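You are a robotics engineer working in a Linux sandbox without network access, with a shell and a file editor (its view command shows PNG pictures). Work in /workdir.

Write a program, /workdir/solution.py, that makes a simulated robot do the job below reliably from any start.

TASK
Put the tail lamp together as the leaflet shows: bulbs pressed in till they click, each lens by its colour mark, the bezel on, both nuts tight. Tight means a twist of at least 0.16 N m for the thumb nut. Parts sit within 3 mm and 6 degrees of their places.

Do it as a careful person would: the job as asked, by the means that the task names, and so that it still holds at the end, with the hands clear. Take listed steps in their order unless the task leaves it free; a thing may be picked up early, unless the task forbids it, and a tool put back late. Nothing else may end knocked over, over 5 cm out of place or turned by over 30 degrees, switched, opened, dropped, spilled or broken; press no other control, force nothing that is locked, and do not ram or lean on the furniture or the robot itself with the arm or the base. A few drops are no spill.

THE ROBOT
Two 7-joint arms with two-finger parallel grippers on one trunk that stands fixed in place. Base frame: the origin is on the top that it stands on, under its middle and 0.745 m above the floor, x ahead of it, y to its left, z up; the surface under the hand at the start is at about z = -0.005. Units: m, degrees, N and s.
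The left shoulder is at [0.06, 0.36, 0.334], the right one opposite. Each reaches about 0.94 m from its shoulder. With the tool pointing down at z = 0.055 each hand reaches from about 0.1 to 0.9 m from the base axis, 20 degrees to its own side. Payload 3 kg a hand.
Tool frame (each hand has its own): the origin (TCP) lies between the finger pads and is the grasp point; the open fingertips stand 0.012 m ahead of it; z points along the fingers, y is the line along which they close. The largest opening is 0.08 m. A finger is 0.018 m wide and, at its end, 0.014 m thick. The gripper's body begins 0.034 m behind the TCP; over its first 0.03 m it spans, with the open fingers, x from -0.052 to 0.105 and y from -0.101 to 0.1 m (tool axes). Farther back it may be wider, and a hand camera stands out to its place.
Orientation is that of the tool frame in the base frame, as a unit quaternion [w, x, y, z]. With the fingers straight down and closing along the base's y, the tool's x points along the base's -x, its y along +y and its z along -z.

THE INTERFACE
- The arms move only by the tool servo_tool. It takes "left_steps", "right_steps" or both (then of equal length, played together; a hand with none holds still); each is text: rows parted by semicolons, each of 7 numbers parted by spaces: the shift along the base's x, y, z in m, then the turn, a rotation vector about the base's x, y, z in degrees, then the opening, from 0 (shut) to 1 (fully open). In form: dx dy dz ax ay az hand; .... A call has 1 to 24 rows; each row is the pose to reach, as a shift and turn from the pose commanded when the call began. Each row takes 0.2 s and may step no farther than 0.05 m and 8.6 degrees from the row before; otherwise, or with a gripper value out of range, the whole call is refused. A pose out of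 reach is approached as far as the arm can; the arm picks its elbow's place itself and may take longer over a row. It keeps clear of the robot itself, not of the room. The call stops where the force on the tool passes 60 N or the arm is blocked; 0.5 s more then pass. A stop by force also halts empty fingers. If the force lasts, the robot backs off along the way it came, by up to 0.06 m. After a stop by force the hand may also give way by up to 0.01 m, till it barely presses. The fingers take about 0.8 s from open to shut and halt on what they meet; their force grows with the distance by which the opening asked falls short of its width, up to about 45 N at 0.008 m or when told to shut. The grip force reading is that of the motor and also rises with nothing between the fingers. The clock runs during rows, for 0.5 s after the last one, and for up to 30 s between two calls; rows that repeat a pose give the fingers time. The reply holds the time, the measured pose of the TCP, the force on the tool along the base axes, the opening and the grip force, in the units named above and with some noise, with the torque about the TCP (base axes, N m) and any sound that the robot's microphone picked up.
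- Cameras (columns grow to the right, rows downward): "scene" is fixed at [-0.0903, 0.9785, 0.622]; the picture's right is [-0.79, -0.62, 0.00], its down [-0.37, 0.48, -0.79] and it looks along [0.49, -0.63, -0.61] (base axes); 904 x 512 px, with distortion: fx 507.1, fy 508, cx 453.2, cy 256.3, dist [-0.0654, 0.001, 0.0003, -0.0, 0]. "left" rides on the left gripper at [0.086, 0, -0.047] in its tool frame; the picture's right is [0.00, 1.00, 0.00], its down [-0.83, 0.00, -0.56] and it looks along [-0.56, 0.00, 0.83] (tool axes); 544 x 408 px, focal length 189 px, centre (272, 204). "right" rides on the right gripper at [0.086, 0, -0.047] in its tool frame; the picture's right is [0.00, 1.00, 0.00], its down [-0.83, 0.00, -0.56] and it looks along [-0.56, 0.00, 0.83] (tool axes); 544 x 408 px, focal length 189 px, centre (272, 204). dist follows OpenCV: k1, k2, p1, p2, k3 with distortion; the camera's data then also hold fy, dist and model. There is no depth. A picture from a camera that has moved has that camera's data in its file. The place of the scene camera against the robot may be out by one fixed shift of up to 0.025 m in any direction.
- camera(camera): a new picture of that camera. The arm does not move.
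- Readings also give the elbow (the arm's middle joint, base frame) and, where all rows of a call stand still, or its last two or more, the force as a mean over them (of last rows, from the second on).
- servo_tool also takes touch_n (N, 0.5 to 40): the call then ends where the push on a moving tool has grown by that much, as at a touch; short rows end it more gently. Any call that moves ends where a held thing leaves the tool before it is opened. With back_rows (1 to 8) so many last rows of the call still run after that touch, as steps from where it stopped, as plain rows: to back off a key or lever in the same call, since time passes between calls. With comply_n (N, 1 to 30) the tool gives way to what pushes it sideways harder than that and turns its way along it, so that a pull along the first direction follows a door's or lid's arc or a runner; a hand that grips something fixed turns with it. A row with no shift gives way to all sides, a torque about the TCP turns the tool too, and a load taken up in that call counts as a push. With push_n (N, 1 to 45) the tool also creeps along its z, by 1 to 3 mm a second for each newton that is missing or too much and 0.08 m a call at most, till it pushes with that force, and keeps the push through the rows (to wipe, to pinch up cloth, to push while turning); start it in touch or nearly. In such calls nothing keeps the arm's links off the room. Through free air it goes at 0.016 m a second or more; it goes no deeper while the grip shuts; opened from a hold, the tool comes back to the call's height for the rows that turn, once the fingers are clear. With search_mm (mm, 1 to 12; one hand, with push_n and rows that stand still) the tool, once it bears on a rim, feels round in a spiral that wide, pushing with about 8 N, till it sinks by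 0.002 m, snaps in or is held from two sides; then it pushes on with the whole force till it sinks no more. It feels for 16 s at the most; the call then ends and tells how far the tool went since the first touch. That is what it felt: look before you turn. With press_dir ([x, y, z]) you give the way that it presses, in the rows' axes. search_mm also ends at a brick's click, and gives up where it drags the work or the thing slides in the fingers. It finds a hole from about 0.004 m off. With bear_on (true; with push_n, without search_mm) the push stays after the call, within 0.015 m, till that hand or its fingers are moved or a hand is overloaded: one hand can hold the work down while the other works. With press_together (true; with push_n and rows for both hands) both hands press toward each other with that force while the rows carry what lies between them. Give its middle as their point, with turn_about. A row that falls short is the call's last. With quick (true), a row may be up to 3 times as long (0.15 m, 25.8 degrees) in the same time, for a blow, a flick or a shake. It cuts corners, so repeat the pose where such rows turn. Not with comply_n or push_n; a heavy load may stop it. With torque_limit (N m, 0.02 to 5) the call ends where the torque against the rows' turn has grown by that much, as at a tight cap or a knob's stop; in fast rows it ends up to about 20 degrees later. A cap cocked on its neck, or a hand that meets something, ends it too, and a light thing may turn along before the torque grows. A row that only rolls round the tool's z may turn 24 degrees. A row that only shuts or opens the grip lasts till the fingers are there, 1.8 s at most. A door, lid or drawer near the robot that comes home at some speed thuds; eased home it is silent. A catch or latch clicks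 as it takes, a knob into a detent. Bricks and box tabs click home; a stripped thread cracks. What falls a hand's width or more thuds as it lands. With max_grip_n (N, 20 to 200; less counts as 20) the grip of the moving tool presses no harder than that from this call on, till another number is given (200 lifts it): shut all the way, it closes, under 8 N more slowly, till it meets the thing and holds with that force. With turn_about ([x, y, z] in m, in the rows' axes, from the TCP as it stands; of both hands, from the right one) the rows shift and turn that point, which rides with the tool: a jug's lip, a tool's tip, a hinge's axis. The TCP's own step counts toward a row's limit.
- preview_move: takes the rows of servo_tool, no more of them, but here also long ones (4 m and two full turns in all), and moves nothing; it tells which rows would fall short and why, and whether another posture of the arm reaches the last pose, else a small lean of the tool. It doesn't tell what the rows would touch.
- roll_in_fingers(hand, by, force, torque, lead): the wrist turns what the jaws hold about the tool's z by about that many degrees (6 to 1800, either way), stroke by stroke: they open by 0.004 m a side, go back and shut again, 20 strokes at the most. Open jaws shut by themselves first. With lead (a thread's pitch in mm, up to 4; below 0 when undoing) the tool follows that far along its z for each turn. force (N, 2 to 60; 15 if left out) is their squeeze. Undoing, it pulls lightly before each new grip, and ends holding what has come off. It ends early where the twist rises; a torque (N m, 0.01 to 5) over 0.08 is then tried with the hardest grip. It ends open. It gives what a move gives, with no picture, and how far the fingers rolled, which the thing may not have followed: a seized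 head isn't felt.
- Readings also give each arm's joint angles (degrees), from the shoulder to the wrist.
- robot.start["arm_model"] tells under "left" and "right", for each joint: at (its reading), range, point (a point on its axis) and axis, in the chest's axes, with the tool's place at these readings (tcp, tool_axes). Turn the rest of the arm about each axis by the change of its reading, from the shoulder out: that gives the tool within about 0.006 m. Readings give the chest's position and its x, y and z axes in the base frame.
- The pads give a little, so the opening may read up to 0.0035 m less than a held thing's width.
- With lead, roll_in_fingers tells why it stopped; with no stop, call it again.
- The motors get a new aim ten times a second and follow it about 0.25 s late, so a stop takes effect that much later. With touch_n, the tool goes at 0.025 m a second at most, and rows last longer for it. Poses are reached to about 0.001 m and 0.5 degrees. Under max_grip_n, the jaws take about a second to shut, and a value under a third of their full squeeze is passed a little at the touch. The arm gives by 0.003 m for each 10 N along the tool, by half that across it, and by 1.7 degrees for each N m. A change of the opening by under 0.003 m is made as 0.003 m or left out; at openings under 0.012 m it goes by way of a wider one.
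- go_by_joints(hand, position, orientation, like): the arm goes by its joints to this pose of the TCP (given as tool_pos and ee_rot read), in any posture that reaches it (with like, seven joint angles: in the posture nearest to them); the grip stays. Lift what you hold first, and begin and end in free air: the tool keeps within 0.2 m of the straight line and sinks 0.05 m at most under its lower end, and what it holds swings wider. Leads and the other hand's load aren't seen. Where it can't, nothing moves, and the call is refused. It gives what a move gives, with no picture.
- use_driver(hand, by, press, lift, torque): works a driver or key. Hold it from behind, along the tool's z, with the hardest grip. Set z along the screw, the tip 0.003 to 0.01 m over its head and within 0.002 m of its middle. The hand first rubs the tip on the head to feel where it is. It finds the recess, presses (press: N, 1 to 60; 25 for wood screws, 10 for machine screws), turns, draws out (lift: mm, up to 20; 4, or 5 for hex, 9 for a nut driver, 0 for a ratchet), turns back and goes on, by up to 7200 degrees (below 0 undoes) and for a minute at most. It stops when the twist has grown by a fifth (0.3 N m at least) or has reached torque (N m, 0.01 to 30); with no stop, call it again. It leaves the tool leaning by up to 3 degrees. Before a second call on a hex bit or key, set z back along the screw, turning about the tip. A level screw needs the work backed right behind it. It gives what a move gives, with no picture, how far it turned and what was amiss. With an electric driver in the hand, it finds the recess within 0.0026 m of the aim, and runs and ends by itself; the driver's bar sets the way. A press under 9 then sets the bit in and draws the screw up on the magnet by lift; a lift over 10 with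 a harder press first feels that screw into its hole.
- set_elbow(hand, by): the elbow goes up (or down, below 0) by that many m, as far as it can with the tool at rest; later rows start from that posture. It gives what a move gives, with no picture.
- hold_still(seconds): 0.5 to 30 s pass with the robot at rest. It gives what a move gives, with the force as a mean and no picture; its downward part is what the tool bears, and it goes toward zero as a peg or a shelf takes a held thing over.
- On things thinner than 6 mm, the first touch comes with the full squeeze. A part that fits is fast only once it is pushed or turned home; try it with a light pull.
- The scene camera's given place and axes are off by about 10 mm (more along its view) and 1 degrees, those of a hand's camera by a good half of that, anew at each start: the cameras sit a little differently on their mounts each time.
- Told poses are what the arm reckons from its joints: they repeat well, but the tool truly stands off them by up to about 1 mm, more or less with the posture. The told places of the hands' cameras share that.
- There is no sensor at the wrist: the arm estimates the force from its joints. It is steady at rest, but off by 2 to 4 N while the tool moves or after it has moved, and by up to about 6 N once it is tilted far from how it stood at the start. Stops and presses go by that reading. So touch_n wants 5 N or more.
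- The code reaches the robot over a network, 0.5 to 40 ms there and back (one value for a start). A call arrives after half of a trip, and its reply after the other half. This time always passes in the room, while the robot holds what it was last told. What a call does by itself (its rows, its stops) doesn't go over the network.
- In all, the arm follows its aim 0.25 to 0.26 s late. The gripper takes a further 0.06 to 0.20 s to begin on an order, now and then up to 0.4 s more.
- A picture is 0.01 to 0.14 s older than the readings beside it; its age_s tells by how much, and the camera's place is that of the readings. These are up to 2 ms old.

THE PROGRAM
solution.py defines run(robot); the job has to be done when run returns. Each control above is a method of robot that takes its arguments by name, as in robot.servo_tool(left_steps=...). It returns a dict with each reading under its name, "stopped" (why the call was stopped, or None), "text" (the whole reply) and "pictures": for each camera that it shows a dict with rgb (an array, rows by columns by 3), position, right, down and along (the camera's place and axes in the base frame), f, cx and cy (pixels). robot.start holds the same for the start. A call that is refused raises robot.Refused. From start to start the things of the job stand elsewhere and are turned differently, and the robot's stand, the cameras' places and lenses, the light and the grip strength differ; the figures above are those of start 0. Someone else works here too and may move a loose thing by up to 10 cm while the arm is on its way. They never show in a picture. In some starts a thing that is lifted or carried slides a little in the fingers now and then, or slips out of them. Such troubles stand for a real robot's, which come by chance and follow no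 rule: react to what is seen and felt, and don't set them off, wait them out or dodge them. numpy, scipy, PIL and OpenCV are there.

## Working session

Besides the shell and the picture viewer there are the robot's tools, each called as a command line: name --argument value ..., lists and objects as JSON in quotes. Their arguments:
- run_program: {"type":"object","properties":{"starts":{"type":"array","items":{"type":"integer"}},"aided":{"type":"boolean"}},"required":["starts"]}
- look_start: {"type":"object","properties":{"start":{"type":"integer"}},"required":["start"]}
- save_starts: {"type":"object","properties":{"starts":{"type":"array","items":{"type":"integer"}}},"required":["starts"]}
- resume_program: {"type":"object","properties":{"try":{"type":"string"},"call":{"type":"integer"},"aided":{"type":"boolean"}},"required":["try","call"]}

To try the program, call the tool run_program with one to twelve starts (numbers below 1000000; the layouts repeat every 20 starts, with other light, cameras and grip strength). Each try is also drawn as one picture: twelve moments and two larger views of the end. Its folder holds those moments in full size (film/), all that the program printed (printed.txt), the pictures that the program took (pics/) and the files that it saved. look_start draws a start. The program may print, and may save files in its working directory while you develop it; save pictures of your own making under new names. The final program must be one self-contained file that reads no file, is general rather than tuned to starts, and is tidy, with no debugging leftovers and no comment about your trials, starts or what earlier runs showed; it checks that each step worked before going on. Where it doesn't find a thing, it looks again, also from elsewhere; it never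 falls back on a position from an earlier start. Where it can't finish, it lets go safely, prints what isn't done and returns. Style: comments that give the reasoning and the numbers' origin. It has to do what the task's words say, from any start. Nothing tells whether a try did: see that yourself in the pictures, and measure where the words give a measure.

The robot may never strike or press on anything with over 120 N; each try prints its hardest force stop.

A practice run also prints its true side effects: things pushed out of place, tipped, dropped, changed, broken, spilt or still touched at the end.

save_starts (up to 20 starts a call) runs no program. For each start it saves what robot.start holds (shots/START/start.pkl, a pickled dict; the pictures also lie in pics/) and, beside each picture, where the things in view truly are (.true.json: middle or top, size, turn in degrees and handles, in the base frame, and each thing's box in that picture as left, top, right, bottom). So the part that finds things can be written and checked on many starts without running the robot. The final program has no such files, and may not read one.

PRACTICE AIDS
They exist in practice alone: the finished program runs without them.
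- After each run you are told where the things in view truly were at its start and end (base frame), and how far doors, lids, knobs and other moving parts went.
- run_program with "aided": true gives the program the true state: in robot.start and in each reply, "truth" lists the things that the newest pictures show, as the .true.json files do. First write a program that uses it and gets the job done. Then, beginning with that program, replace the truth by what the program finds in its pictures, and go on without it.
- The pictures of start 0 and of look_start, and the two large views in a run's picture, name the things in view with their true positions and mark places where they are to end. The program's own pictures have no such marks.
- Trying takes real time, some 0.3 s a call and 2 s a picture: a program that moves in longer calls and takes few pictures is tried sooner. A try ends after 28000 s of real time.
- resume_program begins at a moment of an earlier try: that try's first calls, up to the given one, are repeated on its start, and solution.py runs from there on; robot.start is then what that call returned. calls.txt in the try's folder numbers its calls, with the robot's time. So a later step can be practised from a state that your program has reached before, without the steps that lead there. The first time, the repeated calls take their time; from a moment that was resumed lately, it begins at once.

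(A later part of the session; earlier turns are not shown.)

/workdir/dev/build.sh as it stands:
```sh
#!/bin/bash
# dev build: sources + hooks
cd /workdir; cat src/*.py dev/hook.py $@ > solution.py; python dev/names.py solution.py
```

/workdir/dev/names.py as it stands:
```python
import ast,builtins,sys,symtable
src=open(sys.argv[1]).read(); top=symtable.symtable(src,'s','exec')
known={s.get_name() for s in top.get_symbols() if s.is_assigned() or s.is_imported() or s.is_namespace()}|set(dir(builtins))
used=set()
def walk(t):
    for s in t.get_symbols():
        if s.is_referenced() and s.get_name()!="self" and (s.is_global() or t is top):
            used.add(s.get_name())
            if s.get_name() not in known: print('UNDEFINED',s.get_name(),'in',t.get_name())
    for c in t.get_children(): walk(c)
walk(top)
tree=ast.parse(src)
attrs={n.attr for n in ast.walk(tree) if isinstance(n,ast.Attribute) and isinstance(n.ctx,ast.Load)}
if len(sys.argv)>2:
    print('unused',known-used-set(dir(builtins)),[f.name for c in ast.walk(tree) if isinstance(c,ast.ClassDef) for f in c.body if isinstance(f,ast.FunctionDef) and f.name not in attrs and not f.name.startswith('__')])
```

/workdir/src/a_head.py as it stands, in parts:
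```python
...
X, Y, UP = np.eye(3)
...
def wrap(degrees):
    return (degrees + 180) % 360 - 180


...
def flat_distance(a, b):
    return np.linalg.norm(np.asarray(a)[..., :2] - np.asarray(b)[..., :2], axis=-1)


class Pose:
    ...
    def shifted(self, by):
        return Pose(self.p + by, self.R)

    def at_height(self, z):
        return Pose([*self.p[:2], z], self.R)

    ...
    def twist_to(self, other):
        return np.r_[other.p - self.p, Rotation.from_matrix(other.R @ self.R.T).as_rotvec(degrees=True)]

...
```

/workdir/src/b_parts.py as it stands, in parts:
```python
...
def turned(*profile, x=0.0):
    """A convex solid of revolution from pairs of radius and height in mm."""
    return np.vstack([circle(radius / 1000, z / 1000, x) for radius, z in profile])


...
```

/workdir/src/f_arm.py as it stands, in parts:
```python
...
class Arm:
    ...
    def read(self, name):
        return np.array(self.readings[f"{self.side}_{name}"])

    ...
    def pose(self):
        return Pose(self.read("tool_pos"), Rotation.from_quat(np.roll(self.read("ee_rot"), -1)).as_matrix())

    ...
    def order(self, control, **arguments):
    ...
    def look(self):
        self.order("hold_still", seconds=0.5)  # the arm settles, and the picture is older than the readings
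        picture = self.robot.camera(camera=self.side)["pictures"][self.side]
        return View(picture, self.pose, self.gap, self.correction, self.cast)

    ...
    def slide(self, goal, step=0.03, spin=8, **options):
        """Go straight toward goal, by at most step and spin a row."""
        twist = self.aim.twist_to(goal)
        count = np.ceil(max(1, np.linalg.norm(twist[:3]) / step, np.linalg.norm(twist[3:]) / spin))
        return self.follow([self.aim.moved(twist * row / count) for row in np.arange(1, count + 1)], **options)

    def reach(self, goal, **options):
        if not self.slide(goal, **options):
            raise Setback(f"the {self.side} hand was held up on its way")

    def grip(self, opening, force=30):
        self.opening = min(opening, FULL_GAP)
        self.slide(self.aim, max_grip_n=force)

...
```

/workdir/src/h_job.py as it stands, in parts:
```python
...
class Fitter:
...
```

```bash
cd /workdir && cat dev/lg.sh; grep -n "stops\|filled\|Setback" runs/056_start300/log.txt | sed -n '8,50p' | cut -c1-80 | tr '\n' ';'; echo; dev/lg.sh 056_start300 552 582 200
```

```text
#!/bin/bash
# lg.sh RUN from to : compact log
awk -v a=$2 -v b=$3 '/^#/{n=substr($1,2)+0} n>=a&&n<=b' /workdir/runs/$1/log.txt | sed -e 's/ like=\[[^]]*\]//' -e 's/ positi=\[[^]]*\]//' -e 's/left_s=\|right_=//' -e 's/ t[0-9.]* / /' -e 's/stopped in row/STOP/' -e 's/ (left hand): the force on the tool//' -e 's/servo //' -e 's/ head pan, tilt: \[[^]]*\]//' -e 's/ stops so far.*//' | cut -c1-${4:-200}
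409:  filled 0.86 1.0 [-0.8  0.   0.3] 0.9;461:  filled 0.77 1.0 [-0.4 -0.1  0.1] 0.3;505:  filled 0.76 0.98 [ 0.6 -0.1  0.2] 0.6;561:  filled 0.7 0.73 [-0.2  0.2 -0. ] 0.1;610:  stops . 2112;615:  stops 1 2093;621:  stops X 2090;627:  stops X 2075;633:  stops X 2066;639:  filled 0.69 1.0 [-3.9  0.4  0.2] 0.3;665:  filled 0.9 1.0 [-0.  -0.2  4.9] 0.1;666:Setback: the thumb nut is not seen on its seat.;684:  filled 0.91 1.0 [-0.  -0.2  4.9] 0.2;703:  stops . 1969;708:  stops . 1873;713:  stops 1 1835;719:  stops o 1815;724:  stops 1 1771;730:  stops o 1751;735:  stops . 1654;740:  stops . 1559;745:  stops . 1462;750:  stops . 1366;755:  stops . 1270;760:  stops . 1174;765:  stops . 1078;770:  stops . 981;775:  stops . 886;780:  stops . 789;785:  stops . 693;790:  stops . 597;795:  stops . 501;800:  stops . 405;805:  stops . 309;810:  stops . 213;815:  stops . 117;821:  stops o 97;827:  stops X 88;833:  stops o 68;839:  stops o 48;845:  stops o 27;851:  stops o 7;857:  stops o -12;
#552 l 13x[0.0003 0.0008 -0.0004 -0.62 -0.14 96 0.38] -> [0.292 0.3608 0.045] F[0.0 -0.1 -0.3] Tz-0.2 g0.0304/0.1 q[-12 16 22 156 147 -11 21]  
#553 l 1x[0 0 0 0 0 0 0] max_gr=25 -> [0.2918 0.361 0.045] F[-0.1 0.0 -0.2] Tz-0.25 g0.0228/21.5 q[-12 16 22 156 147 -11 21]  
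#554 l 12x[0 0 -0.0003 -0 -0 -96 0] torque=0.25 -> [0.2919 0.3612 0.0449] F[1.0 1.4 -0.3] Tz0.05 g0.0228/21.7 q[-15 16 27 157 139 -11 13] STOP 3 (left hand): the torque grew by the amount  
  stops 1 2093
#555 l 1x[0 0 0 0 0 0 0.38] max_gr=30 -> [0.2919 0.3612 0.0449] F[1.1 1.3 -0.4] Tz0.05 g0.0308/0.1 q[-15 16 27 157 139 -11 13]  
#556 l 3x[0.0003 -0.0003 -0.0009 0.15 -0.21 -19.53 0.38] -> [0.2922 0.3604 0.044] F[-0.1 -0.1 -0.4] Tz-0.09 g0.0308/0.0 q[-15 16 30 160 130 -10 4]  
#557 l 1x[0 0 0 0 0 0 0] max_gr=200 -> [0.2923 0.3604 0.0441] F[0.9 0.6 0.7] Tz-0.12 g0.0228/43.8 q[-16 16 30 160 131 -10 4]  
#558 l 2x[0 0 -0.004 0 0 0 0] -> [0.2923 0.3604 0.044] F[0.8 -1.2 29.7] Tz-0.12 g0.0228/43.9 q[-15 16 30 160 130 -10 5]  
#559 l 9x[0 0 -0.0001 0 -0 -20 0] torque=0.25 -> [0.2921 0.3604 0.044] F[-0.6 0.0 0.4] Tz0.03 g0.0228/43.9 q[-16 16 31 160 129 -10 4] STOP 3 (left hand): the torque grew by the amount  
  stops X 2090
#560 l 1x[0 0 0 0 0 0 0.38] max_gr=30 -> [0.2921 0.3604 0.044] F[-0.3 0.1 0.0] Tz-0.02 g0.0308/0.0 q[-16 16 31 160 129 -10 4]  
#561 l 1x[0.0001 0.0005 0 0.06 0.1 3.27 0.38] -> [0.2922 0.3603 0.044] F[-0.1 0.2 -0.9] Tz-0.15 g0.0308/0.1 q[-16 16 30 160 130 -10 5]  
#562 l 1x[0 0 0 0 0 0 0] max_gr=200 -> [0.2921 0.3603 0.0439] F[-0.1 0.2 -0.9] Tz-0.15 g0.0224/44.1 q[-16 16 30 160 130 -10 5]  
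#563 l 3x[0 0 -0.004 0 0 0 0] -> [0.2921 0.3603 0.0439] F[0.1 -1.7 27.8] Tz-0.15 g0.0224/44.5 q[-15 16 30 160 129 -10 6]  
#564 l 8x[0 0 -0.0001 -0 -0 -20 0] torque=0.25 -> [0.2919 0.3602 0.0437] F[1.3 2.2 5.9] Tz-0.07 g0.0224/44.0 q[-18 15 34 162 122 -10 0] STOP 7 (left hand): the torque grew by the amount  
  stops X 2075
#565 l 1x[0 0 0 0 0 0 0.38] max_gr=30 -> [0.2919 0.3602 0.0436] F[1.2 2.4 0.8] Tz0.01 g0.0304/0.1 q[-17 15 34 162 122 -10 0]  
#566 l 2x[0.0003 0.0007 0.0003 -0.04 0.16 15.67 0.38] -> [0.292 0.3612 0.0437] F[0.4 -0.1 1.5] Tz-0.11 g0.0304/0.1 q[-15 16 30 160 128 -10 8]  
#567 l 1x[0 0 0 0 0 0 0] max_gr=200 -> [0.292 0.3612 0.0436] F[-0.3 -0.4 1.1] Tz-0.12 g0.0224/43.9 q[-15 16 30 160 128 -10 8]  
#568 l 3x[0 0 -0.004 0 0 0 0] -> [0.292 0.3612 0.0435] F[2.6 0.0 26.0] Tz-0.22 g0.0224/44.3 q[-15 15 30 160 127 -10 9]  
#569 l 8x[0 0 -0.0001 0 0 -20 0] torque=0.25 -> [0.2919 0.3612 0.0434] F[-0.7 0.1 11.7] Tz-0.06 g0.0224/43.8 q[-16 15 32 161 123 -10 6] STOP 4 (left hand): the torque grew by the amount  
  stops X 2066
#570 l 1x[0 0 0 0 0 0 0.38] max_gr=30 -> [0.2919 0.3612 0.0433] F[0.6 1.0 0.5] Tz0.1 g0.0304/0.0 q[-16 15 32 161 123 -10 6]  
#571 l 4x[0 0 0.0628 0 0 0 0.38] -> [0.292 0.3611 0.1056] F[-0.1 0.6 -0.4] Tz-0.36 g0.0304/0.0 q[-64 10 73 157 152 -22 -31]  
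#572 l 1x[0.0002 -0 0 -0.38 0.26 -1.64 0.38] -> [0.2922 0.3611 0.1064] F[0.2 -0.2 -0.8] Tz-0.26 g0.0304/0.1 q[-66 11 74 157 152 -22 -34]  
#574 shot 70
  body 0.84 [ 0.5 -0.6  0.   0.   0.  -0.1]
  filled 0.69 1.0 [-3.9  0.4  0.2] 0.3
#575 l 2x[0.0329 0.0002 0.0138 -0 -0 -0 0.38] -> [0.3255 0.3617 0.1197] F[0.1 1.2 0.5] Tz-0.01 g0.0304/0.1 q[-64 15 72 151 150 -28 -33]  
#576 go_by l -> [0.2231 0.1513 0.1204] F[0.2 2.1 0.2] Tz-0.24 g0.0304/0.0 q[3 10 54 150 162 -26 -47]  
#577 go_by l -> [0.2899 0.1588 0.1157] F[0.1 0.3 1.8] Tz-0.14 g0.0304/0.0 q[8 7 49 152 139 -20 -47]  
#578 go_by l -> [0.3381 0.1437 0.1223] F[-0.3 1.6 0.3] Tz-0.27 g0.0304/0.1 q[14 4 42 156 112 -13 -42]  
#579 go_by l -> [0.3596 0.1151 0.1329] F[-0.8 2.0 1.3] Tz-0.25 g0.0304/0.0 q[14 2 41 158 92 -6 -46]  
#580 go_by l -> [0.3548 0.0872 0.1386] F[-0.4 0.6 1.2] Tz-0.29 g0.0304/0.1 q[14 -1 40 160 70 1 -46]  
#581 go_by l -> [0.33 0.0722 0.1378] F[-0.4 1.8 0.9] Tz-0.3 g0.0304/0.1 q[38 -4 16 163 46 8 -45]  
#582 go_by l -> [0.2977 0.075 0.1314] F[0.9 0.4 0.5] Tz-0.22 g0.0304/0.0 q[44 -6 9 165 24 14 -46]  
```

```bash
cd /workdir && dev/lg.sh 056_start309 650 717 200 | grep "torque\|stops" ; python dev/sm.py '056*' | grep thumb | cut -c1-150
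```

```text
#651 l 9x[0 0 -0.0001 0 0 -20 0] torque=0.25 -> [0.2337 0.1417 0.0383] F[0.3 -0.4 14.7] Tz0.03 g0.0227/38.0 q[19 25 46 154 113 -19 -13]  
  stops o 35
#656 l 8x[0 0 -0.0001 0 0 -20 0] torque=0.25 -> [0.234 0.1418 0.0382] F[1.0 -1.0 12.6] Tz0.12 g0.0224/38.4 q[19 25 46 154 113 -20 -13]  
  stops o 15
#661 l 8x[0 0 -0.0001 0 0 -20 0] torque=0.25 -> [0.234 0.1416 0.0383] F[-0.4 -0.9 16.1] Tz0.25 g0.0227/38.0 q[18 25 47 154 112 -20 -12]  
  stops o -4
#666 l 8x[0 0 -0.0001 0 0 -20 0] torque=0.25 -> [0.2333 0.1417 0.0371] F[-0.9 -0.5 1.4] Tz0.18 g0.0224/38.2 q[20 25 46 155 111 -19 -8] STOP 8 (left hand): the torque grew by the amount  
  stops X -21
#671 l 9x[0 0 -0.0001 -0 0 -20 0] torque=0.25 -> [0.2337 0.1418 0.037] F[-0.4 -0.9 1.7] Tz0.14 g0.0224/38.1 q[18 26 47 155 111 -20 -10] STOP 9 (left hand): the torque grew by the amount  
  stops X -41
#676 l 9x[0 0 -0.0001 0 -0 -20 0] torque=0.25 -> [0.2341 0.1419 0.0371] F[0.2 -0.9 6.6] Tz0.24 g0.0224/38.6 q[17 26 48 155 110 -20 -10]  
  stops o -61
#681 l 8x[0 0 -0.0001 0 -0 -20 0] torque=0.25 -> [0.2341 0.1415 0.0373] F[-1.6 -1.2 7.8] Tz0.23 g0.0224/37.5 q[16 26 49 155 110 -20 -10]  
  stops o -81
#686 l 8x[0 0 -0.0001 0 -0 -20 0] torque=0.25 -> [0.2337 0.1416 0.0373] F[0.7 -0.8 7.3] Tz0.12 g0.0224/37.9 q[17 26 49 155 110 -21 -10]  
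  stops o -100
#691 l 8x[0 0 -0.0001 0 -0 -20 0] torque=0.25 -> [0.2334 0.1417 0.0375] F[0.5 -0.7 7.3] Tz0.12 g0.0224/37.5 q[16 26 49 155 109 -21 -10]  
  stops o -120
#696 l 8x[0 0 -0.0001 0 -0 -20 0] torque=0.25 -> [0.2334 0.1413 0.0374] F[1.2 -0.7 7.6] Tz0.21 g0.0224/38.0 q[16 26 49 155 109 -21 -9]  
  stops o -140
#701 l 8x[0 0 -0.0001 0 -0 -20 0] torque=0.25 -> [0.2331 0.1415 0.0371] F[-1.9 -0.7 7.9] Tz0.2 g0.0224/38.1 q[16 26 50 155 108 -21 -8]  
  stops o -160
#706 l 8x[0 0 -0.0001 0 -0 -20 0] torque=0.25 -> [0.2332 0.1419 0.0382] F[1.9 -0.1 -1.0] Tz-0.04 g0.0227/38.4 q[17 26 48 155 112 -20 0] STOP 4 (left hand): the torque grew by the amount  
  stops X -168
#711 l 8x[0 0 -0.0001 0 -0 -20 0] torque=0.25 -> [0.233 0.1422 0.0391] F[-0.2 -2.3 -1.1] Tz-0.02 g0.0227/38.1 q[19 25 47 154 114 -20 5] STOP 2 (left hand): the torque grew by the amount  
  stops X -169
#716 l 8x[0 0 -0.0001 -0 -0 -20 0] torque=0.25 -> [0.2331 0.1412 0.0375] F[0.7 -0.1 7.9] Tz0.07 g0.0224/38.2 q[15 27 50 155 108 -21 -9]  
  stops o -189
thumb: g6.6 r0.55 h78 h74 s5.7.1XXX F69/3.9 F90/4.9 !#604 the thumb nut is not seen on its seat.
thumb: F91/4.9..1o1o.................oXoooooXXXX F82/0.2
thumb: g6.4 r0.25 h78 h84 s5.5..................1o...oXoooXXXX F80/0.5
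thumb: g6.6 r0.55 h79[0.0, 0.2, 11.1, -0.4, -0.1] h82[-0.3, 0.3, 11.4, -0.7, -0.1] s5.3..1o.1o.....1o1Xo........1Xo..oooooooXXXX F83/0.6
thumb: g6.4 r0.26 h80 h85 s5.9.....1o....1Xo......1o.1o..oooooXXXX F70/0.1
thumb: g6.6 r0.55 h77 h85 s5.9......................ooooXXXX F86/0.1
thumb: g6.3 r0.20 h81 h82 s6.1..1o................1o..ooooooXXXX F83/0.3
thumb: g6.6 r0.63 h84 h85 s5.9......................ooooXXXX F84/0.3
thumb: g6.6 r0.23 h77 h79 s5.8......................ooooXXXX F80/0.2
thumb: g6.6 r0.64 h78 h86 s5.4......................ooooXXXX F87/0.2
thumb: g1.6 r0.19 h74 h87 s6.0......................ooooXXXX F87/0.3
thumb: g6.6 r0.58 h76 h89 s6.3.1o....1o.......1o.....1o.ooooooXXXX F79/0.2
thumb: g6.4 r0.32 h80 h86 s5.6.................1o....oXoXoooXXXX F80/0.4
thumb: g6.6 r0.21 h74 h75 s5.6......................oooooXXXX F78/0.2
thumb: g6.6 r0.64 h80 h86 s5.8......................oooooXXXX F83/0.2
thumb: g6.6 r0.29 h81 h79 s5.2............1o....1o....ooooooooXXXX F70/0.2
thumb: g6.6 r0.67 h77 h73 s5.6......................oooooXXXX F71/0.3
thumb: fo0.58 g6.6 r0.53 h73 h72 s5.3...............1o......ooooooXXXX F57/0.6
thumb: fo0.56 g6.5 r0.26 h64 h63 s5.2.......1o..............ooooooXXXX F64/0.4
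thumb: g6.6 r0.54 h71 h77 s5.4......................oooooXXooooooXXo !#717 the nut did not come tight.
thumb: F78/0.9oXooXXXX F0/0.3 F78/1.1
thumb: g6.3 r0.21 h70 h86 s6.1.........1o............ooooXXXX F64/0.1
```

```bash
cd /workdir && cat > dev/tq.py <<'E'
import sys,glob,re
for d in sorted(sum((glob.glob('/workdir/runs/'+a) for a in sys.argv[1:]),[])):
    L=[l for l in open(d+'/log.txt') if l.startswith(('#','  stops','== thumb'))]; print('\n---',d.split('/')[-1],end='')
    T=lambda l:float(re.search(r'Tz(\S+)',l)[1])
    for i,l in enumerate(L):
        if l.startswith('=='): print()
        if l.startswith('  stops') and l.split()[1] in 'oX':
            row=re.search(r'stopped in row (\d+)',L[i-1])
            print(f"{l.split()[1]}{row[1] if row else ''}@{l.split()[2]}({100*(T(L[i-1])-T(L[i-2])):.0f},{100*(T(L[i-1])-T(L[i+1])):.0f})",end=' ')
E
python dev/tq.py '056*' | cut -c1-420
```

```text
--- 056_start300
X3@2090(15,5) X7@2075(8,-8) X4@2066(16,-16) 
o@1815(0,7) o@1751(6,3) o@97(15,22) X5@88(14,-1) o@68(12,2) o@48(-29,0) o@27(0,5) o@7(-11,-5) o@-12(15,2) X5@-21(-25,-17) X3@-25(-7,-28) X3@-31(-9,-6) X3@-32(12,7) 
o@398(6,0) o@90(-14,2) X9@71(30,1) o@50(-4,1) o@30(-18,4) o@10(-2,1) X7@-4(4,-16) X3@-9(-17,-18) X2@-10(-34,-22) X2@-11(-4,-12) 
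--- 056_start301
o@1955(13,2) o@1831(11,2) o@1281(-8,0) X7@1196(18,-1) o@1176(3,3) X6@353(35,-3) o@333(9,3) o@121(3,2) o@101(-1,2) o@81(-1,-1) o@61(-5,2) o@40(-11,-2) o@20(8,5) o@1(14,13) X3@-4(-2,-12) X3@-6(-7,-4) X2@-7(-27,-20) X2@-7(-45,-25) 
o@1630(5,-4) X4@1144(5,1) o@1125(-5,-9) o@487(-20,-4) o@317(14,2) o@105(2,-7) o@85(2,8) o@65(-15,-8) o@45(3,12) o@26(-24,-17) X8@8(19,28) X2@8(5,21) X5@0(-25,-19) X2@0(-38,-6) 
--- 056_start302
o@75(10,2) o@55(3,1) o@36(3,0) o@16(-2,3) X8@1(-10,-13) X3@-3(-4,-10) X3@-8(-5,-13) X3@-14(-11,-17) 
o@1903(-24,0) o@315(10,0) o@103(0,3) o@84(1,-2) o@63(1,-6) o@43(-2,-2) o@23(18,-3) o@4(10,18) X2@1(-5,-7) X3@-3(-5,-11) X3@-5(-9,5) X2@-5(-23,-20) 
--- 056_start303
o@74(10,6) o@54(19,1) o@34(3,-1) o@14(16,-3) X7@-2(8,9) X3@-5(22,17) X2@-6(-19,14) X2@-7(1,-1) 
o@74(9,0) o@54(-5,4) o@34(-6,-1) o@14(16,7) X6@3(0,-2) X3@0(23,5) X8@-14(-9,-8) X2@-14(-5,-23) 
--- 056_start304
o@73(0,0) o@53(4,0) o@33(2,0) o@13(-3,5) X9@-5(-19,-19) X5@-13(-15,-10) X3@-14(0,-17) X6@-25(-10,-10) 
o@73(-4,-1) o@53(10,2) o@33(13,1) o@14(0,1) X8@-6(-9,-2) X2@-7(-13,-12) X2@-8(-32,-18) X3@-10(-17,-17) 
--- 056_start305
o@2008(6,0) o@1562(-7,1) o@775(3,-1) o@227(16,2) o@111(-1,-1) o@91(-1,-1) o@71(9,0) o@51(-6,1) o@31(5,0) o@11(3,2) X8@-7(2,-2) X2@-8(-22,-14) X2@-9(-15,-20) X4@-14(-9,-16) 
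o@518(-36,-2) o@115(-9,0) X9@96(26,-1) o@76(-2,1) X5@65(20,-1) o@45(-12,1) o@25(7,1) o@5(-28,0) X6@-6(-6,-3) X8@-22(-31,-17) X2@-23(-1,-10) X2@-24(-12,-15) 
--- 056_start306
o@73(0,1) o@53(9,2) o@33(-4,1) o@13(-4,-1) o@-7(15,17) X3@-11(14,5) X4@-17(-17,-12) X3@-18(-14,-28) X2@-20(-2,-13) 
o@73(0,1) o@53(-3,2) o@33(8,-1) o@13(7,3) o@-7(4,5) X5@-16(-6,5) X3@-20(-5,-19) X4@-25(-20,-18) X3@-28(1,-18) 
--- 056_start307
o@990(-5,0) o@549(-10,0) o@145(-20,0) o@125(15,3) o@105(0,0) o@85(-5,0) o@66(-6,1) o@45(-6,0) o@25(-3,0) o@5(0,-3) X6@-7(2,-4) X3@-9(5,5) X4@-14(0,0) X2@-16(-31,-26) 
o@74(11,-3) o@54(-21,-7) o@34(-10,-15) o@14(5,12) o@-5(14,15) X3@-9(-13,-10) X3@-13(23,8) X4@-19(46,22) X3@-22(18,-1) 
--- 056_start308
o@700(-1,-1) o@104(-8,0) o@83(7,1) o@63(-5,3) o@43(-16,-1) o@24(2,1) o@4(11,24) X3@0(-27,-20) X2@-1(4,-4) X2@-2(-7,-15) X2@-3(-21,-13) 
o@1478(-5,4) o@111(10,-1) o@91(3,-1) o@71(14,5) o@51(12,3) o@31(2,0) o@12(14,16) X5@2(-35,-25) X3@0(-3,-13) X4@-8(-8,-10) X2@-10(-10,-10) 
--- 056_start309
o@75(8,1) o@55(-14,3) o@35(-8,-2) o@15(12,-2) o@-4(20,5) X8@-21(4,4) X9@-41(-6,-7) o@-61(11,9) o@-81(6,9) o@-100(-5,6) o@-120(0,7) o@-140(9,2) o@-160(8,1) X4@-168(-24,-18) X2@-169(-9,-5) o@-189(-4,1) 
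o@-209(-16,-1) X3@-211(1,12) o@-231(-17,-4) o@-251(-6,-5) X5@-262(-3,-7) X2@-263(5,3) X2@-264(4,18) X2@-264(-5,8) 
o@1266(-13,1) o@93(0,-2) o@73(-4,0) o@53(17,3) o@33(-6,-1) X8@17(15,1) X8@-1(3,-2) X7@-14(14,0) X8@-34(7,2) 
```

```bash
cd /workdir && dev/lg.sh 056_start309 652 683 170; cat > dev/t4.py <<'E'

def _run(robot):
    f=Fitter(robot); a=f.left; mid=a.aim.turned(10); a.opening=.0306
    def yaw():
        a.look(); t=min((t for t in TRUTH['now'] if 'nut' in t['name']),key=lambda t:flat_distance(t['centre'],a.pose.p)); b=[t for t in TRUTH['now'] if 'body' in t['name']][0]
        return {k:v for k,v in t.items() if k not in('name','box','size')},b['yaw']
    T=lambda:(a.read('torque')[2],a.read('wrist_force')[2])
    print('RES',yaw())
    for k in range(9):
        a.reach(mid.turned(10)); a.grip(0,200); t0=T(); a.slide(a.aim.shifted(-0.004*UP),step=.002); t1=T(); b=a.pose
        a.slide(a.aim.turned(-20),spin=2.5,torque_limit=.25); t2=T(); st=bool(a.readings['stopped']); d=b.twist_to(a.pose)[5]
        a.grip(.0306); t3=T()
        print('RES',k,st,round(d,1),*t0,'|',*t1,'|',*t2,'|',*t3,yaw())
    for tq in (.16,.25):
        a.reach(mid)
        r=a.order('roll_in_fingers',hand='left',by=60,force=40,torque=tq,lead=1); a.aim=a.pose
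        print('RES',[l for l in r['text'].split('\n') if not l.startswith(('left_','right_','chest','truth'))],yaw())
E
dev/build.sh dev/t4.py
```

```text
#652 l 1x[0 0 0 0 0 0 0.38] max_gr=30 -> [0.2336 0.1417 0.0383] F[0.6 -0.1 -1.7] Tz0.05 g0.0307/0.0 q[19 25 46 154 113 -19 -14]  
#653 l 3x[0 0 0.004 -0 -0 20 0.38] -> [0.2339 0.1419 0.0388] F[0.2 -0.4 -1.2] Tz0.01 g0.0307/0.0 q[23 24 42 153 119 -18 1]  
#654 l 1x[0 0 0 0 0 0 0] max_gr=200 -> [0.2339 0.142 0.0387] F[0.7 -0.9 -1.2] Tz0.0 g0.0224/38.1 q[23 24 42 153 119 -18 1]  
#655 l 3x[0 0 -0.004 0 0 0 0] -> [0.2339 0.142 0.0387] F[0.3 -0.4 16.2] Tz0.0 g0.0224/38.1 q[23 24 42 153 119 -18 1]  
#656 l 8x[0 0 -0.0001 0 0 -20 0] torque=0.25 -> [0.234 0.1418 0.0382] F[1.0 -1.0 12.6] Tz0.12 g0.0224/38.4 q[19 25 46 154 113 -20 -13]  
  stops o 15
#657 l 1x[0 0 0 0 0 0 0.38] max_gr=30 -> [0.2338 0.1419 0.0381] F[-0.1 -1.2 -1.3] Tz0.14 g0.0304/0.1 q[18 25 47 154 113 -20 -13]  
#658 l 3x[0 0 0.004 -0 -0 20 0.38] -> [0.2339 0.1417 0.0388] F[-0.6 -0.8 -1.5] Tz0.05 g0.0304/0.0 q[22 24 42 153 118 -18 1]  
#659 l 1x[0 0 0 0 0 0 0] max_gr=200 -> [0.2339 0.1418 0.0388] F[-0.3 -0.6 -1.4] Tz0.05 g0.0227/38.1 q[22 24 42 153 118 -18 1]  
#660 l 3x[0 0 -0.004 0 0 0 0] -> [0.2339 0.1418 0.0388] F[-0.8 -0.9 16.3] Tz0.05 g0.0227/37.8 q[23 24 42 153 118 -18 2]  
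#661 l 8x[0 0 -0.0001 0 0 -20 0] torque=0.25 -> [0.234 0.1416 0.0383] F[-0.4 -0.9 16.1] Tz0.25 g0.0227/38.0 q[18 25 47 154 112 -20 -12]  
  stops o -4
#662 l 1x[0 0 0 0 0 0 0.38] max_gr=30 -> [0.2339 0.1417 0.0382] F[-0.3 -0.6 -1.8] Tz0.2 g0.0307/0.1 q[18 25 47 154 112 -20 -13]  
#663 l 3x[0 0 0.004 -0 -0 20 0.38] -> [0.2334 0.1419 0.0381] F[-0.4 -0.9 -1.1] Tz0.1 g0.0307/0.0 q[22 24 43 153 117 -18 2]  
#664 l 1x[0 0 0 0 0 0 0] max_gr=200 -> [0.2333 0.1419 0.0391] F[1.6 -1.5 -1.7] Tz0.05 g0.0227/37.8 q[22 24 43 153 118 -18 2]  
#665 l 3x[0 0 -0.004 0 0 0 0] -> [0.2333 0.1419 0.039] F[1.6 -1.3 16.1] Tz0.14 g0.0227/38.5 q[22 24 43 153 118 -18 2]  
#666 l 8x[0 0 -0.0001 0 0 -20 0] torque=0.25 -> [0.2333 0.1417 0.0371] F[-0.9 -0.5 1.4] Tz0.18 g0.0224/38.2 q[20 25 46 155 111 -19 -8] STOP 8 (left hand): the torque grew
  stops X -21
#667 l 1x[0 0 0 0 0 0 0.38] max_gr=30 -> [0.2333 0.1417 0.0371] F[-0.4 -0.2 -1.2] Tz0.14 g0.0304/0.0 q[20 25 46 155 111 -19 -8]  
#668 l 3x[0.0001 0 0.0024 0.03 0.41 17.05 0.38] -> [0.2333 0.1416 0.0391] F[-0.6 -0.6 -0.4] Tz0.11 g0.0304/0.2 q[20 25 45 153 118 -19 1]  
#669 l 1x[0 0 0 0 0 0 0] max_gr=200 -> [0.2333 0.1417 0.039] F[-0.3 -0.6 -0.5] Tz0.17 g0.0227/38.1 q[20 25 44 153 118 -19 1]  
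#670 l 3x[0 0 -0.004 0 0 0 0] -> [0.2333 0.1417 0.0389] F[-2.2 0.9 15.3] Tz0.2 g0.0227/37.5 q[21 24 44 153 117 -18 2]  
#671 l 9x[0 0 -0.0001 -0 0 -20 0] torque=0.25 -> [0.2337 0.1418 0.037] F[-0.4 -0.9 1.7] Tz0.14 g0.0224/38.1 q[18 26 47 155 111 -20 -10] STOP 9 (left hand): the torque gre
  stops X -41
#672 l 1x[0 0 0 0 0 0 0.38] max_gr=30 -> [0.2337 0.1418 0.037] F[0.2 -0.5 -0.8] Tz0.21 g0.0304/0.1 q[18 26 47 155 111 -20 -10]  
#673 l 3x[-0.0003 -0.0001 0.0026 -0.11 0.2 19.59 0.38] -> [0.2337 0.1415 0.0403] F[1.0 -0.3 -1.2] Tz0.09 g0.0304/0.1 q[21 24 44 153 117 -19 3]  
#674 l 1x[0 0 0 0 0 0 0] max_gr=200 -> [0.2336 0.1418 0.0391] F[1.8 -0.2 -2.0] Tz0.11 g0.0227/37.7 q[20 24 44 153 117 -19 2]  
#675 l 3x[0 0 -0.004 0 0 0 0] -> [0.2336 0.1419 0.039] F[0.3 -0.4 11.7] Tz0.13 g0.0227/37.8 q[20 24 44 153 117 -19 3]  
#676 l 9x[0 0 -0.0001 0 -0 -20 0] torque=0.25 -> [0.2341 0.1419 0.0371] F[0.2 -0.9 6.6] Tz0.24 g0.0224/38.6 q[17 26 48 155 110 -20 -10]  
  stops o -61
#677 l 1x[0 0 0 0 0 0 0.38] max_gr=30 -> [0.2341 0.142 0.037] F[-0.1 -0.4 -1.0] Tz0.15 g0.0304/0.1 q[17 26 48 155 110 -20 -10]  
#678 l 3x[0 0 0.0041 0 0 20 0.38] -> [0.2333 0.1413 0.0398] F[-0.5 -1.0 -1.9] Tz0.07 g0.0304/0.1 q[20 24 45 154 116 -19 3]  
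#679 l 1x[0 0 0 0 0 0 0] max_gr=200 -> [0.2337 0.1416 0.0399] F[-1.1 -0.5 1.1] Tz0.15 g0.0227/38.5 q[20 24 45 154 116 -19 3]  
#680 l 3x[0 0 -0.004 0 0 0 0] -> [0.2337 0.1416 0.0398] F[-0.9 -0.7 16.7] Tz0.17 g0.0227/37.9 q[20 24 45 154 116 -19 4]  
#681 l 8x[0 0 -0.0001 0 -0 -20 0] torque=0.25 -> [0.2341 0.1415 0.0373] F[-1.6 -1.2 7.8] Tz0.23 g0.0224/37.5 q[16 26 49 155 110 -20 -10]  
  stops o -81
#682 l 1x[0 0 0 0 0 0 0.38] max_gr=30 -> [0.2341 0.1415 0.0372] F[-0.8 -0.2 -0.7] Tz0.14 g0.0304/0.0 q[16 26 49 155 110 -20 -11]  
#683 l 3x[0 0 0.0041 -0 0 20 0.38] -> [0.2334 0.1416 0.0401] F[-0.9 -0.4 -0.9] Tz0.1 g0.0304/0.0 q[20 24 45 154 116 -19 4]  
```

resume_program --try "056_start309" --call 652 --aided true

```text
start 309: the program ran to its end; ended at 1102 s after 73 calls; force stops 0; side effects: none; picture: runs/057_start309/film.png
truly, at the start (base frame, m): lamp body middle [0.312, 0.223, 0.015], turned 44.0 degrees; orange lens middle [0.314, 0.548, 0.024], turned -82.0 degrees; red lens middle [0.291, 0.716, 0.024], turned -82.0 degrees; white lens middle [0.312, 0.633, 0.024], turned -82.0 degrees; chrome bezel middle [0.323, -0.033, 0.011], turned 11.0 degrees; pearl bulb middle [0.207, 0.688, 0.012], turned 7.0 degrees; pearl bulb middle [0.204, 0.649, 0.021], turned -82.0 degrees; pearl bulb middle [0.245, 0.599, 0.012], turned 115.0 degrees; thumb nut middle [0.243, 0.457, 0.005], turned -6.0 degrees; thumb nut middle [0.318, -0.11, 0.009], turned -79.0 degrees; tail lamp leaflet middle [0.577, 0.242, 0.129], turned -80.0 degrees; black parts tray middle [0.263, 0.626, 0.003], turned -82.0 degrees; black parts tray middle [0.329, -0.062, 0.003], turned -79.0 degrees
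truly, at the end (base frame, m): lamp body middle [0.344, 0.155, 0.015], turned 7.0 degrees; orange lens middle [0.289, 0.148, 0.036], turned 141.0 degrees; red lens middle [0.344, 0.155, 0.036], turned -126.0 degrees; white lens middle [0.4, 0.162, 0.036], turned -76.0 degrees; chrome bezel middle [0.345, 0.155, 0.019], turned -173.0 degrees; thumb nut middle [0.243, 0.457, 0.005], turned -6.0 degrees; thumb nut middle [0.237, 0.142, 0.032], turned 36.0 degrees; black parts tray middle [0.329, -0.062, 0.003], turned -79.0 degrees; tail lamp leaflet middle [0.577, 0.242, 0.129], turned -80.0 degrees; red t-shirt middle [0.366, -0.297, 0.025], its own corners (two of the hem, then the upper outer ends) [[0.388, -0.305, 0.002], [0.358, -0.295, 0.053], [0.266, -0.309, 0.001], [0.46, -0.282, 0.001]], the middle of its top edge [0.263, -0.224, 0.004], 23% lying open; shallow basket middle [0.365, -0.284, 0.021], turned 7.0 degrees
calls 73 shots 12 cpu 1
```

```bash
cd /workdir && grep RES runs/057*/log.txt | cut -c1-700
```

```text
RES ({'centre': [0.233, 0.142, 0.032], 'yaw': 131.0, 'tilt': 0, 'foot_top_z': [0.023, 0.041]}, 49.0)
RES 0 True -16.8 -0.1 -0.4 | -0.04 17.8 | 0.32 -0.6 | 0.13 -0.7 ({'centre': [0.235, 0.144, 0.032], 'yaw': 115.0, 'tilt': 0, 'foot_top_z': [0.023, 0.041]}, 49.0)
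RES 1 False -20.1 0.0 -0.5 | 0.0 16.6 | 0.09 18.0 | 0.11 -1.5 ({'centre': [0.235, 0.144, 0.032], 'yaw': 94.0, 'tilt': 0, 'foot_top_z': [0.023, 0.041]}, 49.0)
RES 2 False -19.3 0.24 -1.9 | 0.11 12.8 | 0.24 7.7 | 0.06 -1.8 ({'centre': [0.235, 0.144, 0.032], 'yaw': 84.0, 'tilt': 0, 'foot_top_z': [0.023, 0.041]}, 50.0)
RES 3 False -19.6 0.06 -0.4 | 0.14 17.7 | 0.31 7.4 | 0.13 -0.8 ({'centre': [0.235, 0.144, 0.032], 'yaw': 84.0, 'tilt': 0, 'foot_top_z': [0.023, 0.041]}, 50.0)
RES 4 False -19.7 0.17 -1.9 | -0.01 11.1 | 0.09 5.9 | 0.1 -1.3 ({'centre': [0.235, 0.144, 0.032], 'yaw': 83.0, 'tilt': 0, 'foot_top_z': [0.023, 0.041]}, 49.0)
RES 5 True -5.3 0.08 0.2 | 0.12 15.9 | 0.11 -1.6 | 0.19 -0.9 ({'centre': [0.235, 0.144, 0.032], 'yaw': 83.0, 'tilt': 0, 'foot_top_z': [0.023, 0.041]}, 49.0)
RES 6 False -19.8 0.17 -0.9 | 0.21 16.3 | 0.27 7.6 | 0.09 -0.9 ({'centre': [0.235, 0.144, 0.032], 'yaw': 83.0, 'tilt': 0, 'foot_top_z': [0.023, 0.041]}, 49.0)
RES 7 True -7.4 0.06 -1.9 | 0.15 15.6 | -0.06 -1.5 | 0.11 -1.5 ({'centre': [0.234, 0.144, 0.032], 'yaw': 83.0, 'tilt': 0, 'foot_top_z': [0.023, 0.041]}, 49.0)
RES 8 False -19.6 0.22 -1.3 | 0.17 10.5 | 0.3 8.3 | 0.16 -0.7 ({'centre': [0.235, 0.144, 0.032], 'yaw': 83.0, 'tilt': 0, 'foot_top_z': [0.023, 0.041]}, 50.0)
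RES ['time_s: 1092.0', 'fingers rolled: 2.0', 'strokes: 2', 'stopped: the twist at the wrist rose to the torque asked for'] ({'centre': [0.235, 0.144, 0.032], 'yaw': 91.0, 'tilt': 0, 'foot_top_z': [0.023, 0.041]}, 49.0)
RES ['time_s: 1101.3', 'fingers rolled: 60.0', 'strokes: 1'] ({'centre': [0.237, 0.142, 0.032], 'yaw': 36.0, 'tilt': 0, 'foot_top_z': [0.023, 0.041]}, 7.0)
```

```bash
cd /workdir && cat > dev/t4.py <<'E'

def _run(robot):
    f=Fitter(robot); a=f.left; mid=a.aim.turned(10); a.opening=.0306
    def yaw():
        a.look(); t=min((t for t in TRUTH['now'] if 'nut' in t['name']),key=lambda t:flat_distance(t['centre'],a.pose.p)); b=[t for t in TRUTH['now'] if 'body' in t['name']][0]
        return t['yaw'],b['yaw']
    T=lambda:(a.read('torque')[2],a.read('wrist_force')[2])
    for force in (200,25):
        a.reach(mid.shifted(.004*UP)); a.grip(0,force); out=[]
        for k in range(9):
            a.slide(a.aim.shifted(-0.0013*UP),step=.002); out.append(f"{a.pose.p[2]*1e3:.1f}:{T()[1]}")
        print('RES axial',a.read('finger_force'),*out); a.grip(.0306); a.reach(mid)
    a.reach(mid.turned(40)); a.grip(0,200); b=a.pose; print('RES',yaw())
    a.slide(a.aim.turned(-20),spin=2.5)
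    for k in range(22):
        a.slide(a.aim.turned(-2),spin=1); t=T()
        print('RES',round(b.twist_to(a.pose)[5],1),*t,yaw(),*T(),a.gap)
    a.grip(.0306); print('RES open',*T(),yaw())
E
dev/build.sh dev/t4.py
```

```text
(no output)
```

resume_program --try "056_start309" --call 652 --aided true

```text
start 309: the program ran to its end; ended at 1084 s after 100 calls; force stops 0; side effects: none; picture: runs/058_start309/film.png
truly, at the start (base frame, m): lamp body middle [0.312, 0.223, 0.015], turned 44.0 degrees; orange lens middle [0.314, 0.548, 0.024], turned -82.0 degrees; red lens middle [0.291, 0.716, 0.024], turned -82.0 degrees; white lens middle [0.312, 0.633, 0.024], turned -82.0 degrees; chrome bezel middle [0.323, -0.033, 0.011], turned 11.0 degrees; pearl bulb middle [0.207, 0.688, 0.012], turned 7.0 degrees; pearl bulb middle [0.204, 0.649, 0.021], turned -82.0 degrees; pearl bulb middle [0.245, 0.599, 0.012], turned 115.0 degrees; thumb nut middle [0.243, 0.457, 0.005], turned -6.0 degrees; thumb nut middle [0.318, -0.11, 0.009], turned -79.0 degrees; tail lamp leaflet middle [0.577, 0.242, 0.129], turned -80.0 degrees; black parts tray middle [0.263, 0.626, 0.003], turned -82.0 degrees; black parts tray middle [0.329, -0.062, 0.003], turned -79.0 degrees
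truly, at the end (base frame, m): lamp body middle [0.317, 0.247, 0.015], turned 45.0 degrees; orange lens middle [0.278, 0.207, 0.036], turned 179.0 degrees; red lens middle [0.317, 0.247, 0.036], turned -88.0 degrees; white lens middle [0.357, 0.286, 0.036], turned -38.0 degrees; chrome bezel middle [0.318, 0.247, 0.019], turned -135.0 degrees; thumb nut middle [0.243, 0.457, 0.005], turned -6.0 degrees; thumb nut middle [0.241, 0.17, 0.032], turned 104.0 degrees; black parts tray middle [0.329, -0.062, 0.003], turned -79.0 degrees; tail lamp leaflet middle [0.577, 0.242, 0.129], turned -80.0 degrees; red t-shirt middle [0.366, -0.297, 0.025], its own corners (two of the hem, then the upper outer ends) [[0.388, -0.305, 0.002], [0.358, -0.295, 0.053], [0.266, -0.309, 0.001], [0.46, -0.282, 0.001]], the middle of its top edge [0.263, -0.224, 0.004], 23% lying open; shallow basket middle [0.365, -0.284, 0.021], turned 7.0 degrees
calls 100 shots 24 cpu 1
```

```bash
cd /workdir && grep RES runs/058*/log.txt | cut -c1-300
```

```text
RES axial 38.0 39.1:4.0 39.1:11.6 39.1:15.9 37.4:14.8 37.1:19.1 36.0:22.9 36.0:27.5 36.0:31.6 36.0:42.7
RES axial 23.1 38.4:4.2 38.4:6.9 38.4:12.2 36.7:12.5 36.6:15.4 36.1:20.1 36.1:24.2 36.0:27.8 36.0:36.7
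RES (120.0, 47.0)
RES -15.0 0.14 -1.5 (120.0, 45.0) 0.15 -1.4 0.0
RES -16.9 0.08 -1.6 (120.0, 45.0) 0.07 -1.5 0.0
RES -19.1 0.1 -1.2 (120.0, 45.0) 0.09 -1.3 0.0
RES -21.1 0.08 -2.0 (120.0, 45.0) 0.1 -2.1 0.0
RES -22.9 0.07 -0.2 (120.0, 45.0) 0.08 -0.4 0.0
RES -25.2 0.08 -0.7 (120.0, 45.0) 0.08 -0.8 0.0
RES -27.2 0.05 -1.3 (120.0, 45.0) 0.05 -1.3 0.0
RES -29.2 0.07 -1.7 (120.0, 45.0) 0.07 -1.4 0.0
RES -31.3 0.08 -0.7 (120.0, 45.0) 0.07 -0.7 0.0
RES -33.0 0.04 -1.4 (120.0, 45.0) 0.03 -1.4 0.0
RES -35.2 0.05 -1.2 (120.0, 45.0) 0.06 -1.2 0.0
RES -36.9 0.05 -0.7 (120.0, 45.0) 0.05 -0.8 0.0
RES -39.0 0.05 -1.6 (120.0, 45.0) 0.06 -1.6 0.0
RES -41.0 0.1 -0.7 (120.0, 45.0) 0.11 -0.8 0.0
RES -43.0 0.13 -1.1 (120.0, 45.0) 0.13 -1.1 0.0
RES -45.0 0.18 -0.3 (120.0, 45.0) 0.18 -0.3 0.0
RES -46.9 0.19 -0.2 (120.0, 45.0) 0.19 -0.3 0.0
RES -48.8 0.19 -0.4 (120.0, 45.0) 0.19 -0.1 0.0
RES -51.0 0.17 -1.8 (120.0, 45.0) 0.16 -1.5 0.0
RES -52.9 0.16 -0.1 (120.0, 45.0) 0.16 -0.4 0.0
RES -55.1 0.08 -0.2 (121.0, 46.0) 0.08 -0.3 0.0
RES -56.9 0.13 -0.9 (121.0, 46.0) 0.13 -0.7 0.0
RES open 0.09 -0.1 (104.0, 45.0)
```

```bash
cd /workdir && cat > dev/extra.py <<'E'
# how far past six turns each nut truly went (aided runs)
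import sys,glob,re
for d in sorted(sum((glob.glob('/workdir/runs/'+a) for a in sys.argv[1:]),[])):
    L=list(open(d+'/log.txt')); out=[]; y0=None; on=False; pat=''
    for l in L:
        m=re.search(r'truth thumb nut .* yaw (\S+)',l)
        if l.startswith('  stops'): on=True; cnt=l.split()[2]; pat+=l.split()[1]
        g=re.search(r'max_gr=200 .* g0.022\d/(\S+)',l)
        if g: F=g[1]
        if m and not on: y0=float(m[1])
        if m and on: out.append(f"{(y0-float(m[1])+180)%360-180:4.0f} (count {-int(cnt):4} {pat[-8:]})"); on=False; pat=''
    if out: print(d.split('/')[-1],F,*out)
E
python dev/extra.py '047*' '051*' '052*' '055*'
```

```text
047_start203 61.9   19 (count   19 ooooXXXX)   12 (count   12 ooooXXXX)
047_start204 66.4    8 (count    6 ooooXXXX)   14 (count   20 ooooXXXX)
047_start206 48.3   18 (count   24 ooooXXXX)   14 (count   13 ooooXXXX)
047_start208 46.8    7 (count   24 ooooXXXX)   11 (count   39 ooXoXXXX)
047_start212 37.2    9 (count    5 ooooXXXX)   17 (count   13 ooXoXXXX)
051_start211 48.0   29 (count  148 ooooXXXX)
051_start213 61.9   12 (count   12 ooooXXXX)   -4 (count   16 XoooXXXX)
051_start219 44.0   31 (count   21 ooooXXXX)   13 (count   13 ooooXXXX)
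052_start207 47.8   10 (count   48 ooooXXXX)    5 (count   27 ooooXXXX)
052_start209 32.2   13 (count   39 XXooXXXX)    9 (count   66 XXXoXXXX)
052_start210 44.8    9 (count    7 ooooXXXX)    9 (count    7 ooooXXXX)
052_start211 48.1    8 (count   71 ooooXXXX)
052_start213 61.5   10 (count   16 ooooXXXX)   16 (count   27 ooooXXXX)
052_start215 64.3    8 (count    6 .oooXXXX)    6 (count    2 ooooXXXX)
052_start217 30.7   13 (count   10 ooooXXXX)   11 (count   19 ooooXXXX)
052_start219 43.5   11 (count   11 ooooXXXX)   17 (count   26 oXXoXXXX)
055_start211 47.8   10 (count   64 ooooXXXX)
```

```bash
cd /workdir && grep -A1 -E "stops o (3[0-9]|4[0-9])$" runs/056_start303/log.txt runs/056_start304/log.txt| cut -c1-200; cat > dev/t4.py <<'E'

def _run(robot):
    f=Fitter(robot); a=f.left; mid=a.aim.turned(10); a.opening=.0306
    def yaw():
        a.look(); t=min((t for t in TRUTH['now'] if 'nut' in t['name']),key=lambda t:flat_distance(t['centre'],a.pose.p)); b=[t for t in TRUTH['now'] if 'body' in t['name']][0]
        return t['yaw'],b['yaw']
    T=lambda:(a.read('torque')[2],a.read('wrist_force')[2])
    y0=yaw(); rel=lambda y:(wrap(y0[0]-y0[1]-y[0]+y[1])-34,y0[1]-y[1])
    a.reach(mid.turned(36).at_height(a.pose.p[2]+.0005)); a.grip(0,200); b=a.pose; print('RES',rel(yaw()),a.read('finger_force'))
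    a.slide(a.aim.shifted(-.005*UP),step=.002)
    a.slide(a.aim.turned(-20),spin=2.5)
    for k in range(26):
        a.slide(a.aim.turned(-2),spin=1); t=T()
        print('RES',round(-b.twist_to(a.pose)[5]-34,1),*t,rel(yaw()),T()[0],a.gap,a.sounds)
    a.grip(.0306); print('RES open',*T(),rel(yaw()))
E
dev/build.sh dev/t4.py
```

```text
runs/056_start303/log.txt:  stops o 34
runs/056_start303/log.txt-#646 t1012.8 servo l left_s=1x[0 0 0 0 0 0 0.38] max_gr=30 -> [0.3341 0.3837 0.0408] F[1.6 -0.5 -0.3] Tz-0.07 g0.0308/0.1 q[-37 24 46 155 114 -19 -20]  
--
runs/056_start303/log.txt:  stops o 34
runs/056_start303/log.txt-#807 t1293.6 servo l left_s=1x[0 0 0 0 0 0 0.38] max_gr=30 -> [0.3656 0.1703 0.0407] F[-0.3 -0.1 0.0] Tz-0.11 g0.0304/0.0 q[26 14 4 161 -7 5 -54]  
--
runs/056_start304/log.txt:  stops o 33
runs/056_start304/log.txt-#537 t838.0 servo l left_s=1x[0 0 0 0 0 0 0.38] max_gr=30 -> [0.2542 0.0913 0.0356] F[4.0 -1.2 -0.3] Tz0.02 g0.0308/0.0 q[46 13 4 165 -18 2 -72]  
--
runs/056_start304/log.txt:  stops o 33
runs/056_start304/log.txt-#708 t1133.3 servo l left_s=1x[0 0 0 0 0 0 0.38] max_gr=30 -> [0.3881 0.2594 0.0351] F[3.6 -1.2 -0.4] Tz-0.03 g0.0308/0.0 q[5 14 6 163 -25 4 -103]  
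```

resume_program --try "056_start303" --call 646 --aided true

```text
start 303: the program ran to its end; ended at 1080 s after 89 calls; force stops 1, the hardest at 80 N; side effects: none; picture: runs/059_start303/film.png
truly, at the start (base frame, m): lamp body middle [0.35, 0.276, 0.017], turned -81.0 degrees; orange lens middle [0.34, 0.477, 0.026], turned -83.0 degrees; red lens middle [0.319, 0.646, 0.026], turned -83.0 degrees; white lens middle [0.34, 0.563, 0.026], turned -83.0 degrees; chrome bezel middle [0.437, -0.078, 0.013], turned 4.0 degrees; pearl bulb middle [0.168, 0.634, 0.014], turned -37.0 degrees; pearl bulb middle [0.177, 0.571, 0.014], turned -118.0 degrees; pearl bulb middle [0.215, 0.495, 0.014], turned 132.0 degrees; thumb nut middle [0.267, 0.453, 0.011], turned -163.0 degrees; thumb nut middle [0.422, -0.154, 0.011], turned -86.0 degrees; tail lamp leaflet middle [0.582, 0.24, 0.131], turned -83.0 degrees; black parts tray middle [0.439, -0.108, 0.005], turned -86.0 degrees; black parts tray middle [0.29, 0.556, 0.005], turned -83.0 degrees
truly, at the end (base frame, m): lamp body middle [0.349, 0.278, 0.017], turned -81.0 degrees; orange lens middle [0.34, 0.333, 0.038], turned -125.0 degrees; red lens middle [0.349, 0.278, 0.038], turned -5.0 degrees; white lens middle [0.357, 0.222, 0.038], turned -155.0 degrees; chrome bezel middle [0.348, 0.278, 0.021], turned -81.0 degrees; thumb nut middle [0.267, 0.453, 0.011], turned -163.0 degrees; thumb nut middle [0.333, 0.384, 0.034], turned 83.0 degrees; black parts tray middle [0.29, 0.556, 0.005], turned -83.0 degrees; tail lamp leaflet middle [0.582, 0.24, 0.131], turned -83.0 degrees; red t-shirt middle [0.373, -0.354, 0.027], its own corners (two of the hem, then the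 upper outer ends) [[0.396, -0.362, 0.004], [0.366, -0.351, 0.055], [0.274, -0.365, 0.003], [0.468, -0.339, 0.003]], the middle of its top edge [0.272, -0.28, 0.006], 23% lying open; shallow basket middle [0.373, -0.34, 0.023], turned 7.0 degrees
calls 89 shots 29 cpu 1
```

resume_program --try "056_start304" --call 537 --aided true

```text
start 304: the program ran to its end; ended at 904 s after 89 calls; force stops 0; side effects: none; picture: runs/060_start304/film.png
truly, at the start (base frame, m): lamp body middle [0.323, 0.175, 0.012], turned 51.0 degrees; orange lens middle [0.385, 0.409, 0.02], turned -88.0 degrees; red lens middle [0.38, 0.579, 0.02], turned -88.0 degrees; white lens middle [0.392, 0.494, 0.02], turned -88.0 degrees; chrome bezel middle [0.336, -0.155, 0.008], turned 1.0 degrees; pearl bulb middle [0.264, 0.57, 0.008], turned 87.0 degrees; pearl bulb middle [0.3, 0.54, 0.008], turned 146.0 degrees; pearl bulb middle [0.231, 0.51, 0.008], turned 134.0 degrees; thumb nut middle [0.245, 0.389, 0.006], turned 25.0 degrees; tail lamp leaflet middle [0.603, 0.068, 0.125], turned -90.0 degrees; black parts tray middle [0.342, 0.493, 0.0], turned -88.0 degrees; black parts tray middle [0.336, -0.185, 0.0], turned -89.0 degrees
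truly, at the end (base frame, m): lamp body middle [0.322, 0.175, 0.012], turned 51.0 degrees; orange lens middle [0.287, 0.131, 0.032], turned -178.0 degrees; red lens middle [0.322, 0.175, 0.032], turned -178.0 degrees; chrome bezel middle [0.322, 0.174, 0.016], turned 51.0 degrees; thumb nut middle [0.245, 0.389, 0.006], turned 25.0 degrees; thumb nut middle [0.254, 0.091, 0.029], turned -141.0 degrees; black parts tray middle [0.336, -0.185, 0.0], turned -89.0 degrees; tail lamp leaflet middle [0.603, 0.068, 0.125], turned -90.0 degrees; red t-shirt middle [0.338, -0.421, 0.022], its own corners (two of the hem, then the upper outer ends) [[0.36, -0.431, -0.002], [0.331, -0.418, 0.049], [0.238, -0.423, -0.002], [0.434, -0.415, -0.002]], the middle of its top edge [0.244, -0.338, 0.0], 23% lying open; shallow basket middle [0.339, -0.408, 0.018], turned 2.0 degrees; black parts tray middle [0.342, 0.493, 0.0], turned -88.0 degrees
calls 89 shots 29 cpu 1
```

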